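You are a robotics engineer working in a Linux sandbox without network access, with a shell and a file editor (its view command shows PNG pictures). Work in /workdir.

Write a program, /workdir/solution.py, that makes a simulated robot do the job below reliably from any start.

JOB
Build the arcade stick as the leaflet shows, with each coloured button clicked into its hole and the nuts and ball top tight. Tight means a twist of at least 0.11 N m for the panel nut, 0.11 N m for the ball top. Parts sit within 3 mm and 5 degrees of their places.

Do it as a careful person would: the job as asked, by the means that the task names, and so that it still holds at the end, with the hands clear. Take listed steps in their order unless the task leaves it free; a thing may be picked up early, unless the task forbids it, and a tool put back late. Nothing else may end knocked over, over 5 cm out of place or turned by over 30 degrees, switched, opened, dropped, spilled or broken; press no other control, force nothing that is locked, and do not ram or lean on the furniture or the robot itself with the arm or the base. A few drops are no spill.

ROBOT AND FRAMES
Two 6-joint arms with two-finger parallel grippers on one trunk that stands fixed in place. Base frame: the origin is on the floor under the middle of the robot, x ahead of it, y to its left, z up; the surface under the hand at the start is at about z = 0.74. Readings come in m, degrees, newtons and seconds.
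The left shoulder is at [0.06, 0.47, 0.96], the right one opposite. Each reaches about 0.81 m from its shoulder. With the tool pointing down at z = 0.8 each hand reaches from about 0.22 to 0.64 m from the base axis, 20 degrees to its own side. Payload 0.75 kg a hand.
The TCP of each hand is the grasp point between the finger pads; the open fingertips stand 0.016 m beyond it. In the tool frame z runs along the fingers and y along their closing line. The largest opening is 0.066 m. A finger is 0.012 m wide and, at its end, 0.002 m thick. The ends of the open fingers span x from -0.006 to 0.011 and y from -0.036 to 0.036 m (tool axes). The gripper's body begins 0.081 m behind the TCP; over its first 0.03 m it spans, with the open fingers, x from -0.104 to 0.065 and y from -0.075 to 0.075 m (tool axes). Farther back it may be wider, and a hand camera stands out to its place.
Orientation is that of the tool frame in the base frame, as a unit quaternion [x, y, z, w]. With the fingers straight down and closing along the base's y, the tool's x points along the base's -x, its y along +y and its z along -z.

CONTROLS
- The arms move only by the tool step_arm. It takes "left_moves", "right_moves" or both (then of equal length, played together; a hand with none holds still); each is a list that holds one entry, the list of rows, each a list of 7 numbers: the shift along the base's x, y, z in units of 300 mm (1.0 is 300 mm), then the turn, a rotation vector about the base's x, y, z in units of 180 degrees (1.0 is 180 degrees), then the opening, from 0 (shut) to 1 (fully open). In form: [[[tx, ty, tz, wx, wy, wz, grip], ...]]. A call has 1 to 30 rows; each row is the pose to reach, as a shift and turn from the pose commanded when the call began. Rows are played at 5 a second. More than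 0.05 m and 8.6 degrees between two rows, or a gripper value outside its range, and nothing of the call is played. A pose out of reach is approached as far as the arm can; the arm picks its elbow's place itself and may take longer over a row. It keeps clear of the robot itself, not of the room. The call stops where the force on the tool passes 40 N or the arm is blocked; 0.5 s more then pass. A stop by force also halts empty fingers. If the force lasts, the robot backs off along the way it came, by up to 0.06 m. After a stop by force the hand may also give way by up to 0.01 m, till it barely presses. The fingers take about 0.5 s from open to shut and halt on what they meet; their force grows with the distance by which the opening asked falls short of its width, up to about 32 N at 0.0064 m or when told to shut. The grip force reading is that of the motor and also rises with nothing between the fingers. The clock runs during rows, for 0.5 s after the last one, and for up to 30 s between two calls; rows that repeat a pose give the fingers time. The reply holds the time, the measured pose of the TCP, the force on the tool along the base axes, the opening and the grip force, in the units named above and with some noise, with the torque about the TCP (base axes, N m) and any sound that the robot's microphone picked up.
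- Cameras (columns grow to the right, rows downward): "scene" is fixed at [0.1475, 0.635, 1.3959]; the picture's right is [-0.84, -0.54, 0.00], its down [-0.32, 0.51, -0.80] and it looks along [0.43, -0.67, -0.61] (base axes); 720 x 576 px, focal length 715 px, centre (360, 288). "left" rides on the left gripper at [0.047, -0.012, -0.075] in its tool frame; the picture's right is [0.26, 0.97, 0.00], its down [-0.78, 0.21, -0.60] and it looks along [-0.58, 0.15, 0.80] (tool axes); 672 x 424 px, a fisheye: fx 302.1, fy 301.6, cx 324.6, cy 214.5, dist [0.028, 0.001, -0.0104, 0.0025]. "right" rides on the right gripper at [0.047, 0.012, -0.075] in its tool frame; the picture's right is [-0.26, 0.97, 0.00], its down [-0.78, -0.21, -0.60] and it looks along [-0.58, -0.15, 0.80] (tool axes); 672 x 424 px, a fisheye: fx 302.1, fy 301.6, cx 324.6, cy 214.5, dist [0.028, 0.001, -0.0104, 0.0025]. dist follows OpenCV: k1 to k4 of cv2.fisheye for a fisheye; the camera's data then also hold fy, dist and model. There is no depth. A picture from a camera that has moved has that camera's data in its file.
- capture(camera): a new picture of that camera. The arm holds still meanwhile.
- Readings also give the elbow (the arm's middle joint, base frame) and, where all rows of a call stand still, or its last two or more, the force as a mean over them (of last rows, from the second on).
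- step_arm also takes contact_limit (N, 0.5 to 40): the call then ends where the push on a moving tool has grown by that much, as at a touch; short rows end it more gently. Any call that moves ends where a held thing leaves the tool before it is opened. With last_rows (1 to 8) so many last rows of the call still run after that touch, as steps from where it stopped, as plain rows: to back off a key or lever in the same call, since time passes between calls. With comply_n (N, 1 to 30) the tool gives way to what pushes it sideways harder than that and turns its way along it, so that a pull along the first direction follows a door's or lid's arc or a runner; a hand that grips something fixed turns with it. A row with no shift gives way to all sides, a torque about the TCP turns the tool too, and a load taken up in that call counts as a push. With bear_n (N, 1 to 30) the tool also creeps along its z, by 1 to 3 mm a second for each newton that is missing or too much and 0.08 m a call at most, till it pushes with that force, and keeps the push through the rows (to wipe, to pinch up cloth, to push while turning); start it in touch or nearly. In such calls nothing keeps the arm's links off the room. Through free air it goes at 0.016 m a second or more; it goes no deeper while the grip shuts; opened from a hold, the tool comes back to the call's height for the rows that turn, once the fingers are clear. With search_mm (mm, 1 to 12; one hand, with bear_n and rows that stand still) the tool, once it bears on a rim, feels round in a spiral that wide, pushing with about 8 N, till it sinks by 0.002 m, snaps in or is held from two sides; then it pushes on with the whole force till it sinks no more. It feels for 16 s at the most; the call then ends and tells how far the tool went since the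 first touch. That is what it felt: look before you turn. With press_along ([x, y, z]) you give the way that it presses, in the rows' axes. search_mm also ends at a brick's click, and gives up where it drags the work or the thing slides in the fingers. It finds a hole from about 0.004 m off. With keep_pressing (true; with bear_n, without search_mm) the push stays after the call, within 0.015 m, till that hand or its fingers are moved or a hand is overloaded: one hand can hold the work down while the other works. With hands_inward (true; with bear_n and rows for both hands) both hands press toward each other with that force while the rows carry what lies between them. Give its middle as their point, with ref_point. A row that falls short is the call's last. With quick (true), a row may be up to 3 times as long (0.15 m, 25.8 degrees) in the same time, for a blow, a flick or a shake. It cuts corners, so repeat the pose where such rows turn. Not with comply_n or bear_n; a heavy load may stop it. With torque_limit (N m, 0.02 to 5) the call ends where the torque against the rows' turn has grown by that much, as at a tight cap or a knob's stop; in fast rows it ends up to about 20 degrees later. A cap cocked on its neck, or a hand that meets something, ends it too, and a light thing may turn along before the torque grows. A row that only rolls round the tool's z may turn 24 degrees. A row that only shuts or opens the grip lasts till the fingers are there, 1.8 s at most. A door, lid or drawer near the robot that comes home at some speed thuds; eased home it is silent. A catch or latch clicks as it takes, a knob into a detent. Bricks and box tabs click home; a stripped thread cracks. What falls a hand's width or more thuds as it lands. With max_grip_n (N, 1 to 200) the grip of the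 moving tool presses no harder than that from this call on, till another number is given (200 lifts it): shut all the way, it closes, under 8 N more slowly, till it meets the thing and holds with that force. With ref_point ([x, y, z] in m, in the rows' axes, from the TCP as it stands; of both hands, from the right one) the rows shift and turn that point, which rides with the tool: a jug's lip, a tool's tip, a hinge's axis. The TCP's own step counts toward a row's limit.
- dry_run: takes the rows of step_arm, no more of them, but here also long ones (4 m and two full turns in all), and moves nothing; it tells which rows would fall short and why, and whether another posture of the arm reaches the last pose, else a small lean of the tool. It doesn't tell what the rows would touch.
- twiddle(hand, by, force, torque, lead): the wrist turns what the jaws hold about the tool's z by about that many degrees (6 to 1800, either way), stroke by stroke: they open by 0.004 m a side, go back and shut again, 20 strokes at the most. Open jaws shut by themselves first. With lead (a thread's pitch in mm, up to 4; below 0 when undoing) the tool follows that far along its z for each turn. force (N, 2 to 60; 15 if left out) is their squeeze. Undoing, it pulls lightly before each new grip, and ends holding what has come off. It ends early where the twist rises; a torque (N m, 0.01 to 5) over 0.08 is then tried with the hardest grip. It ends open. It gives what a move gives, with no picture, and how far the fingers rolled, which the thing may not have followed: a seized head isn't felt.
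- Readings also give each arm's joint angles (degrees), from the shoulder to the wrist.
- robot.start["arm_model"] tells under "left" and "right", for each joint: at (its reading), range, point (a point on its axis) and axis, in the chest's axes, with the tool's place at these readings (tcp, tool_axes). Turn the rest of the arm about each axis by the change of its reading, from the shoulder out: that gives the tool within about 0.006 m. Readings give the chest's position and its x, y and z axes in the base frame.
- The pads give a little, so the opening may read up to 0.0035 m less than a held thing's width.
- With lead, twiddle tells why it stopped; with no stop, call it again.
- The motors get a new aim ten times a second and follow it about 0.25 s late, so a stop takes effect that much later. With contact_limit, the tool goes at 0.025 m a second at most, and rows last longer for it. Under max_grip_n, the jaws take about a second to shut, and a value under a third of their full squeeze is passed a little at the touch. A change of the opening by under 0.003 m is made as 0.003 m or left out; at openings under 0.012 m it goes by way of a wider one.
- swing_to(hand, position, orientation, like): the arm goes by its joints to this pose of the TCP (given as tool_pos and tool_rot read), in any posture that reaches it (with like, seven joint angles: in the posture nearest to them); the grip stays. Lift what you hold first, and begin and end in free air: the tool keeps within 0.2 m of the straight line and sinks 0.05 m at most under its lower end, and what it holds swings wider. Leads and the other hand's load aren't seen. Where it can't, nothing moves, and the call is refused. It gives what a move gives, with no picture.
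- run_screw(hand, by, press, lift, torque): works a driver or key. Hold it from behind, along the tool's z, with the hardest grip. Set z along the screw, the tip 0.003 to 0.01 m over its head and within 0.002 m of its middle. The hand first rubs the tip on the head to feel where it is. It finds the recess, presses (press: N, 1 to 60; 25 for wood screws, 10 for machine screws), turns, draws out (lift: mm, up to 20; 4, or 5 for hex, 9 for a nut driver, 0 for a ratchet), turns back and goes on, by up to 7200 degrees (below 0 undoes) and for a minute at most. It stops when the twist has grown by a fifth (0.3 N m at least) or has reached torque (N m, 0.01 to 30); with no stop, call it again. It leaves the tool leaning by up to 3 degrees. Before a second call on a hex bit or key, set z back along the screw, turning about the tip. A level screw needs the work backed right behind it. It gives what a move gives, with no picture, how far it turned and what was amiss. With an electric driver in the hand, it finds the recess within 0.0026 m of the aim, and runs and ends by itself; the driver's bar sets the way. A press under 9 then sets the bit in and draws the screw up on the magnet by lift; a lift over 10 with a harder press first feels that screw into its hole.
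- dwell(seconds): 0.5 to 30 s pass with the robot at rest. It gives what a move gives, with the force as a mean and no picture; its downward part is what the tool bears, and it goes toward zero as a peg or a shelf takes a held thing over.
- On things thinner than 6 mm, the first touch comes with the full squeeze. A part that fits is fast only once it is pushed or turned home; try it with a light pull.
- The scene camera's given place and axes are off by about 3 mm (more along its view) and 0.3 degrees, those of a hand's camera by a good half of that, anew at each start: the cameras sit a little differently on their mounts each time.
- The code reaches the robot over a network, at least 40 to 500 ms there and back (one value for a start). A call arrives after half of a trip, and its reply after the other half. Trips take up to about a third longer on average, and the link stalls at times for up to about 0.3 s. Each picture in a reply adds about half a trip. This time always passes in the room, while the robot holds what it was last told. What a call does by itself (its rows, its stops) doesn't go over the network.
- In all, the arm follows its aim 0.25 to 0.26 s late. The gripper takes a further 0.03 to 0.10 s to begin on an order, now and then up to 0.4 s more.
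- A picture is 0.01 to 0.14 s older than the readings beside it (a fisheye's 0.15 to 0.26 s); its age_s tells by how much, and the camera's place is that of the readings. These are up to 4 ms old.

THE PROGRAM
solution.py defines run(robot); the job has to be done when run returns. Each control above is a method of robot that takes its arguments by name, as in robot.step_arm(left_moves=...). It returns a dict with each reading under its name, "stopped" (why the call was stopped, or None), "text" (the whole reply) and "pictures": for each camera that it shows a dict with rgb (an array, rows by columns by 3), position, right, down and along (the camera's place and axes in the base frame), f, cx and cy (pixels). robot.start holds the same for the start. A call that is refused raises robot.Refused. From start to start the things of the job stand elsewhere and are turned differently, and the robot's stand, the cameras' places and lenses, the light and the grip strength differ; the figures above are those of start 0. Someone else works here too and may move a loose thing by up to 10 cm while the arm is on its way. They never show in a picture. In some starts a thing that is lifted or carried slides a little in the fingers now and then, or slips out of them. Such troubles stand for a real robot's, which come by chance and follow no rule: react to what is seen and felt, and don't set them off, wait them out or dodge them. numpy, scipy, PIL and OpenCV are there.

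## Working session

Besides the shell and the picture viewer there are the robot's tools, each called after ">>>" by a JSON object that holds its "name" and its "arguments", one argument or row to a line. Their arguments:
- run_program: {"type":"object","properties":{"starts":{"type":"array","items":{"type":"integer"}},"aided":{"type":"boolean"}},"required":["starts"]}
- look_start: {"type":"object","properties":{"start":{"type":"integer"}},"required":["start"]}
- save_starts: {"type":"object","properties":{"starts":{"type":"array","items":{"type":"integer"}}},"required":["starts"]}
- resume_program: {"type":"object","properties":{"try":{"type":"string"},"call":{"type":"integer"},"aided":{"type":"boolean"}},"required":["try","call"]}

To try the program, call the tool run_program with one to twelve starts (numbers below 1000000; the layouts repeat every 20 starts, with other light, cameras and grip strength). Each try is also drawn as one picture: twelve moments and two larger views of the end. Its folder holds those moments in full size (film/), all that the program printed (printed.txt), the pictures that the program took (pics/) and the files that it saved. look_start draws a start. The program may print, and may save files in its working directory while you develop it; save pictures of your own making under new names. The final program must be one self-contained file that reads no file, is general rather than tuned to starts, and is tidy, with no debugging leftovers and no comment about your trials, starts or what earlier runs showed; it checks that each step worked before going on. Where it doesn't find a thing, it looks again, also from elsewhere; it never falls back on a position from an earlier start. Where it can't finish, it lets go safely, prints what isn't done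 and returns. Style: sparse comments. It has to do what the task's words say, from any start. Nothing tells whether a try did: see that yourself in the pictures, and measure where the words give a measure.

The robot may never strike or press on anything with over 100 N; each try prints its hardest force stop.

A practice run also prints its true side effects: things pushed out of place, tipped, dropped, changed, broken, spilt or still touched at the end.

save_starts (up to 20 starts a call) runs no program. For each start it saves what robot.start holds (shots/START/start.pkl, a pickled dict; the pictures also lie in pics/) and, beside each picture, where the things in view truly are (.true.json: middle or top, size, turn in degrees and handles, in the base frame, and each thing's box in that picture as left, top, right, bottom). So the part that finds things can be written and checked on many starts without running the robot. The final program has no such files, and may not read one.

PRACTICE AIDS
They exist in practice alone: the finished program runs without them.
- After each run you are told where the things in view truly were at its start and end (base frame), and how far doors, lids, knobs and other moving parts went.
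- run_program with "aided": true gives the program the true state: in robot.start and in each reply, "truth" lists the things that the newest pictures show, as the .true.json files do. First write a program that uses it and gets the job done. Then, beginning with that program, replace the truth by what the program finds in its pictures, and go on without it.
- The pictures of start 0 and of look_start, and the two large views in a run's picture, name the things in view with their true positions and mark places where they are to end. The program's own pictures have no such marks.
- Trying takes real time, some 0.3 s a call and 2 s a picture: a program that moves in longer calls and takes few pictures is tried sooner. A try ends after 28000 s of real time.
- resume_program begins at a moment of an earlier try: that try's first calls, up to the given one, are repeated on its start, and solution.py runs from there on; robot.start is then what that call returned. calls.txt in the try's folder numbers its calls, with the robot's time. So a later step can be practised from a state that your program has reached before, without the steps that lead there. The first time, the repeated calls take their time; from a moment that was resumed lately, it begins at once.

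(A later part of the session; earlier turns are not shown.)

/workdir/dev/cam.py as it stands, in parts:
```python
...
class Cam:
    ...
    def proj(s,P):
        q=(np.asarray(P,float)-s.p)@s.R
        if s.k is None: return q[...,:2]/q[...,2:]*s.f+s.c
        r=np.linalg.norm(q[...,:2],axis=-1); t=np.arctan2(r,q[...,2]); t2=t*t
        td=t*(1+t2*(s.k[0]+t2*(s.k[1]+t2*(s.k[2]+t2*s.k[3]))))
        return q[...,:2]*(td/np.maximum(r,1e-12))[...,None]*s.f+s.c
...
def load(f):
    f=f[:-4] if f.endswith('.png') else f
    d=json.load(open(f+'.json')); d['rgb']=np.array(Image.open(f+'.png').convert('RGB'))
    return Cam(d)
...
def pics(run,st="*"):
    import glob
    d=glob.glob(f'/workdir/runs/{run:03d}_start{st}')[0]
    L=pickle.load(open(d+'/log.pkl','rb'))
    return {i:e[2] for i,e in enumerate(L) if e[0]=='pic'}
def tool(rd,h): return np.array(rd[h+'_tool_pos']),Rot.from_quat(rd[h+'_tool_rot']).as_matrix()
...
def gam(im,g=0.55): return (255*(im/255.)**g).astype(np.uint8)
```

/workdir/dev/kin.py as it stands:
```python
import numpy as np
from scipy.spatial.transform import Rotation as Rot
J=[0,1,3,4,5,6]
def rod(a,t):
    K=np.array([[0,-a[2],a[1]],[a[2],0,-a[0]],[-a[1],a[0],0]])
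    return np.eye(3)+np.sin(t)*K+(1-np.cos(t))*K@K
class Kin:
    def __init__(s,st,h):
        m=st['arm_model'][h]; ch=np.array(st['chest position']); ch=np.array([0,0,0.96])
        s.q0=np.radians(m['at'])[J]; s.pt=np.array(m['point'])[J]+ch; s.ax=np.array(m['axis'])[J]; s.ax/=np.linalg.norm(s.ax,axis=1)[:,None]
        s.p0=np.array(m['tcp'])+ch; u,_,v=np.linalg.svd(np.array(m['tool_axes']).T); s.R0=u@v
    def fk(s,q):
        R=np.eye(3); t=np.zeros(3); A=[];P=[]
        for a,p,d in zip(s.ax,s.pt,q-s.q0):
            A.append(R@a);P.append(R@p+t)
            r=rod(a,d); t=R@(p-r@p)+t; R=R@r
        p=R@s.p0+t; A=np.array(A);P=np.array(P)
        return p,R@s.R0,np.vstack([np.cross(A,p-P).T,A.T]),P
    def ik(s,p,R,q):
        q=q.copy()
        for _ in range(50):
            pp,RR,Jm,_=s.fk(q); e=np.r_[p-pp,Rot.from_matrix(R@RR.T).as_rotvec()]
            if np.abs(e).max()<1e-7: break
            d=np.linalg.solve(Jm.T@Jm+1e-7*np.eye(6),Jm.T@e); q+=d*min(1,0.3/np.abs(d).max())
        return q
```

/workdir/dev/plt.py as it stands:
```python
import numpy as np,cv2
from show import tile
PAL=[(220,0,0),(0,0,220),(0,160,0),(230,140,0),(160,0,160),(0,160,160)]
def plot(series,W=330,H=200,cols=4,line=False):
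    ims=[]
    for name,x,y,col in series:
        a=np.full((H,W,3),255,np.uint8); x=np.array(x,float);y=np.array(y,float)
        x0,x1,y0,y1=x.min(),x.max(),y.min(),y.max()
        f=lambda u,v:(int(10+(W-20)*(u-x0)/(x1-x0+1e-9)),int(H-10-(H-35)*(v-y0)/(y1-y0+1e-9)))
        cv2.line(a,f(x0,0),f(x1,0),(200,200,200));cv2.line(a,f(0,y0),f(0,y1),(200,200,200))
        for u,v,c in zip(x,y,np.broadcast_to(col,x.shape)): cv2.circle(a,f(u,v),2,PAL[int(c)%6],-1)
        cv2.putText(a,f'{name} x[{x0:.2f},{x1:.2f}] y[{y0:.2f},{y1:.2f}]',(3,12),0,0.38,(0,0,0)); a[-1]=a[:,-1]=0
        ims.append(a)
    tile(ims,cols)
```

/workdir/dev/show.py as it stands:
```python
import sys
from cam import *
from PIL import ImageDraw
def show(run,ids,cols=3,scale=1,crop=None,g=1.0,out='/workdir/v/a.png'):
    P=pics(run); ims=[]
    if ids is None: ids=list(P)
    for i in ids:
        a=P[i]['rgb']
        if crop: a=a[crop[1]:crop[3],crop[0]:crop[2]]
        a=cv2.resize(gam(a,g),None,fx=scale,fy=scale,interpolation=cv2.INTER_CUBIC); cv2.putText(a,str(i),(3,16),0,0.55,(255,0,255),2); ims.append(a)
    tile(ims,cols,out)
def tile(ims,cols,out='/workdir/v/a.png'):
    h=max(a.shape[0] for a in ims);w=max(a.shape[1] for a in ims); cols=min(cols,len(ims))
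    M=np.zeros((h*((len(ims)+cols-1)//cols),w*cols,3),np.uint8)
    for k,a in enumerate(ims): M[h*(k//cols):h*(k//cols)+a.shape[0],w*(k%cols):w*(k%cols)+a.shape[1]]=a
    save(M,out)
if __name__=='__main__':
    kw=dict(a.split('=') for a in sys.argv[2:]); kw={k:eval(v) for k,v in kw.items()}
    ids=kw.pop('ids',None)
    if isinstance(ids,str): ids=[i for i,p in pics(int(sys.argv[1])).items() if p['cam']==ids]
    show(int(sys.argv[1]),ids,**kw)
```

View /workdir/v/a.png

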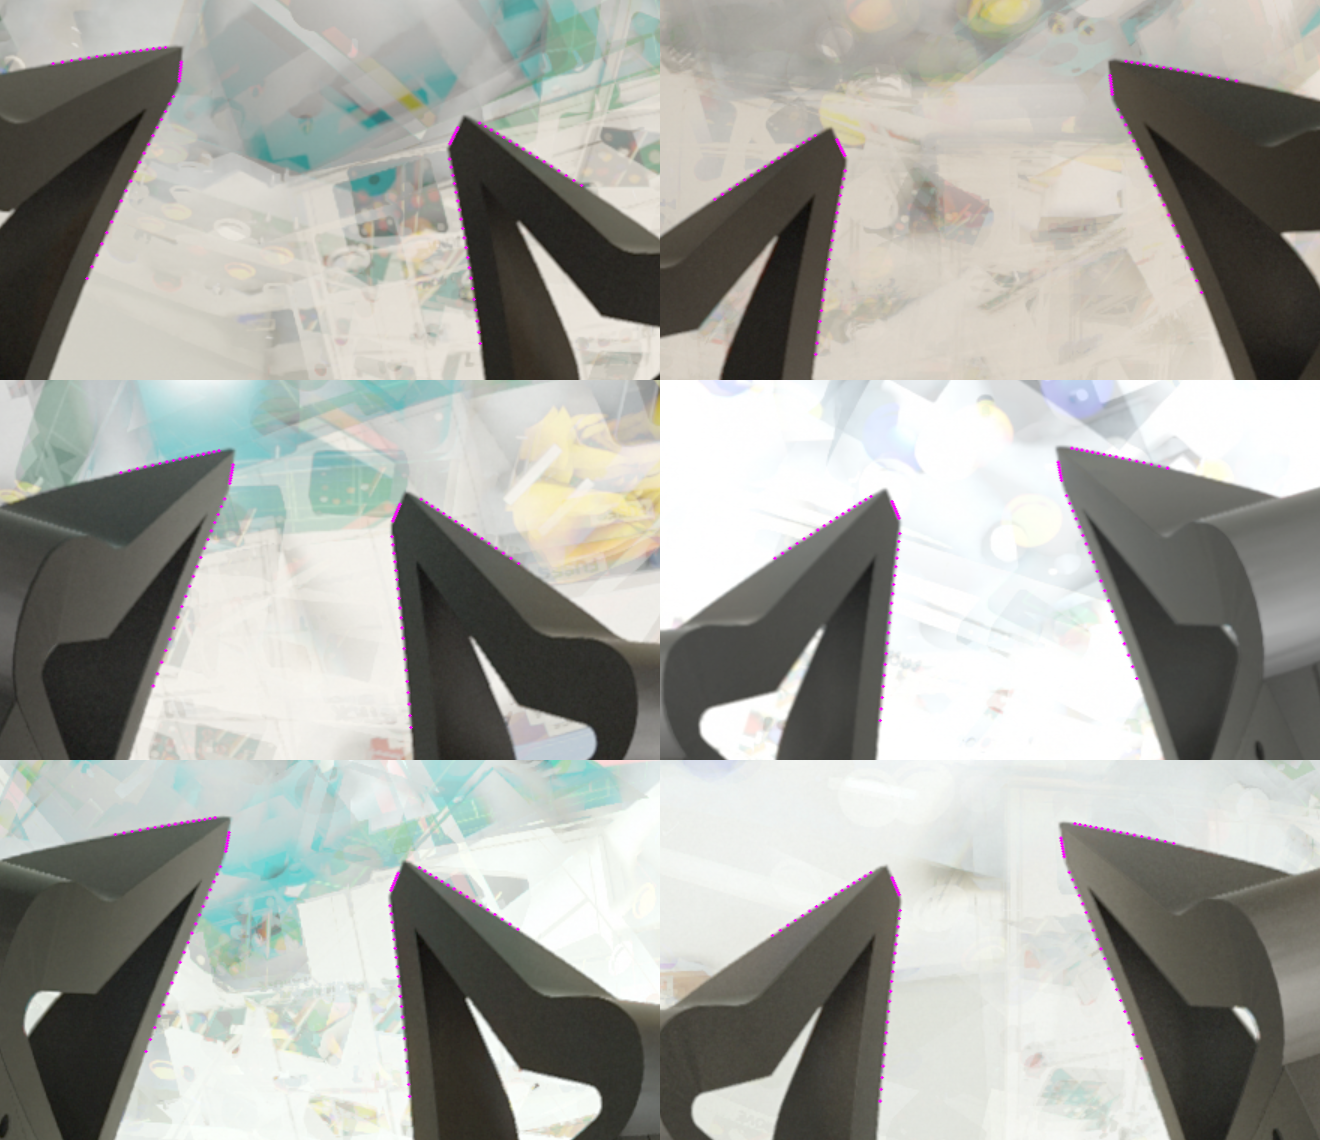

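```bash
cd /workdir/dev; cat > t13.py <<'E'
from kin import *
from plt import *
from cam import *
import pickle,glob
np.set_printoptions(precision=4,suppress=True,linewidth=200)
for h in('left','right'):
    T=[];R=[]
    for s in range(20):
        st=pickle.load(open(f'/workdir/shots/{s}/start.pkl','rb')); c=Cam(st['pictures'][h]); p,r=tool(st,h); T.append(r.T@(c.p-p)); R.append(r.T@c.R)
    m=Rot.from_matrix(R).mean()
    print(h,np.mean(T,0)*1e3,np.std(T,0)*1e3,m.as_matrix().T.round(5).tolist(),(Rot.from_matrix(R)*m.inv()).as_rotvec(degrees=True).std(0))
print(st['pictures']['left'].keys(),st['pictures']['left']['position'],st['pictures']['left']['right'],st['arm_model']['left'],st['chest position'])
S=[]
for si,s in enumerate((7,2,13)):
    L=pickle.load(open(glob.glob(f'/workdir/runs/006_start{s}')[0]+'/log.pkl','rb'))
    K={h:Kin(L[0][2],h) for h in('left','right')}; cmd={}
    for name,kw,r in L[1:]:
        if name=='swing_to': h=kw['hand']; cmd[h]=(np.array(kw['position']),Rot.from_quat(kw['orientation']).as_matrix()); hold=False
        elif name=='step_arm':
            h='left' if 'left_moves' in kw else 'right'; rows=kw[h+'_moves'][0]; w=np.array(rows[-1]); hold=len(rows)>1 and rows[-1]==rows[-2]
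            cmd[h]=(cmd[h][0]+w[:3]*.3,Rot.from_rotvec(w[3:6]*np.pi).as_matrix()@cmd[h][1])
        else: continue
        q=np.radians(r[h+'_joint angles'])[J]; p,R,Jm,P=K[h].fk(q)
        if not r['stopped'] and 'out of reach' not in r['text']:
            qc=K[h].ik(*cmd[h],q); tau=Jm.T@np.r_[r[h+'_wrist_force'],r[h+'_ft_torque']]
            S.append(np.r_[np.degrees(qc-q),tau,si,(tool(r,h)[0]-p)*1e3])
A=np.array(S); print(A[:,13:].mean(0),A[:,13:].std(0))
plot([(f'j{j}',np.clip(A[:,j],-3,1),A[:,6+j],A[:,12]) for j in range(6)],W=420,H=300,cols=3)
for j in range(6): print(j,np.polyfit(A[:,j],A[:,6+j],1)*[57.3,1],1/np.polyfit(A[:,6+j],A[:,j],1)[0]*57.3)
E
python3 t13.py
```

```text
left [ 46.799  -12.3037 -76.5131] [0.759  0.7447 0.2038] [[0.25663, 0.96651, 0.00036], [-0.77555, 0.20615, -0.59668], [-0.57677, 0.15285, 0.80248]] [0.0523 0.0621 0.067 ]
right [ 47.1598  12.8563 -75.1644] [0.6068 0.5935 0.1446] [[-0.25618, 0.96663, -0.0], [-0.77572, -0.20559, -0.59665], [-0.57674, -0.15285, 0.8025]] [0.0662 0.0649 0.0469]
dict_keys(['position', 'right', 'down', 'along', 'f', 'cx', 'cy', 'fy', 'dist', 'model', 'age_s', 'rgb']) [ 0.2421 -0.0029  1.1132] [-0.2508  0.9679  0.0162] {'at': [63.65, 36.17, 0.0, 40.55, 0.06, 104.27, 63.29], 'range': [[-175.0, 175.0], [-104.0, 70.0], [0.0, 0.0], [2.0, 178.0], [-175.0, 175.0], [-105.0, 126.0], [-175.0, 175.0]], 'point': [[0.06, 0.47, -0.048], [0.06, 0.47, 0.0], [0.06, 0.47, 0.0], [0.1599, 0.2683, 0.207], [0.2463, 0.0939, 0.253], [0.2895, 0.0066, 0.276], [0.2886, 0.0082, 0.1713]], 'axis': [[0.0, 0.0, -1.0], [0.8961, 0.4439, 0.0], [0.0, 0.0, 0.0], [0.8961, 0.4439, 0.0], [-0.432, 0.8721, -0.2298], [0.8962, 0.4437, -0.001], [0.0085, -0.0149, 0.9999]], 'slides': [False, False, False, False, False, False, False], 'tcp': [0.2879, 0.0096, 0.0763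], 'tool_axes': [[-1.0, 0.0056, 0.0078], [0.0057, 0.9999, 0.0149], [-0.0077, 0.0149, -0.9999]]} [-0.0, -0.0, 0.9599]
[-0.0081 -0.0376  0.0297] [0.2455 0.2627 0.3279]
0 [-10.2654  -0.0066] -1445.1513302430094
1 [-42.9053  -0.5559] -118.78031769226062
2 [-103.1297   -0.9369] -163.5361856521662
3 [-2.1712 -0.0016] -310.0293352009258
4 [31.0529 -0.0532] 586.6027339671822
5 [-0.7374  0.0006] -39.56516753029323
```

View /workdir/v/a.png

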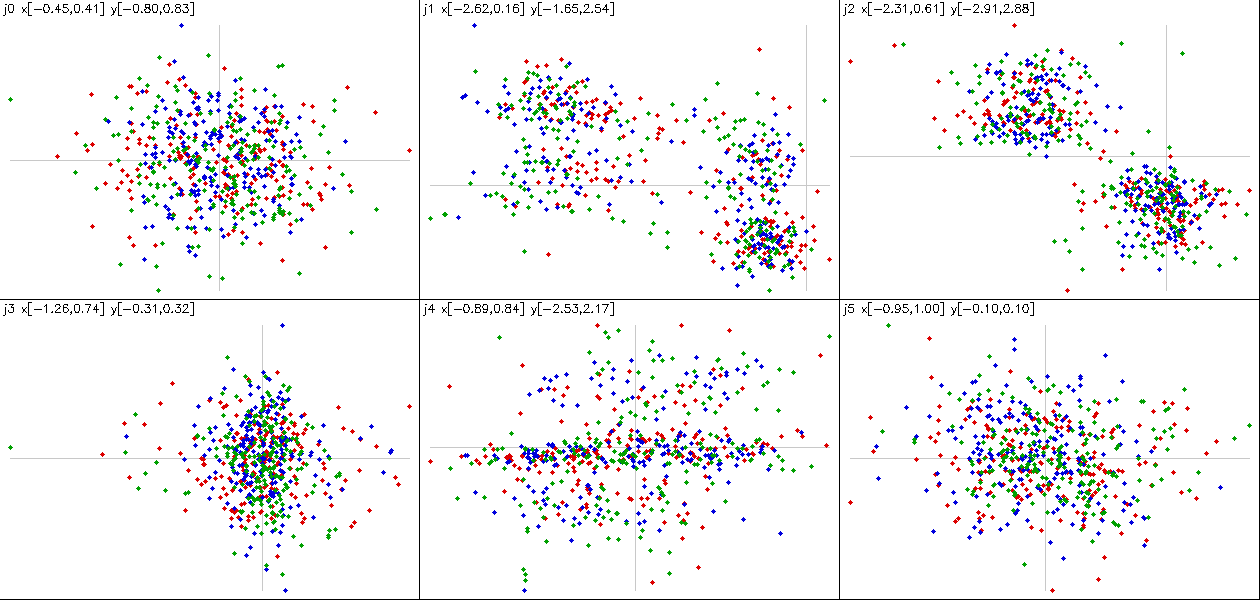

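```bash
cd /workdir/dev; cat > t14.py <<'E'
from show import *
import itertools
P=pics(4); ims=[]
BOX=[((-22,22),(-75,75),(-95,-65)),((35,64),(-8,32),(-98,-68)),((-122,-70),(-25,25),(-130,-88)),((-35,35),(-35,35),(-200,-95))]
for i,p in P.items():
    if p['cam']!='scene': continue
    c=Cam(p); 
    for h in('left','right'):
        t,R=tool(p['reading'],h); u=c.proj(t-0.07*R[:,2])
        if not(80<u[0]<640 and 60<u[1]<500): continue
        a=cv2.resize(gam(p['rgb'],.45),None,fx=1.6,fy=1.6,interpolation=cv2.INTER_CUBIC)
        for b in BOX:
            V=np.array(list(itertools.product(*b)))*1e-3*[1,1 if h=='right' else -1,1]; U=c.proj(V@R.T+t)*1.6
            for m in range(8):
                for k in(1,2,4):
                    if not m&k: cv2.line(a,tuple(U[m].astype(int)),tuple(U[m|k].astype(int)),(255,0,255),1)
        a=np.pad(a,((220,220),(220,220),(0,0))); x,y=(u*1.6).astype(int); ims.append(a[y:y+440,x:x+440])
print(len(ims)); tile(ims[:9],3)
E
python3 t14.py
```

```text
7
```

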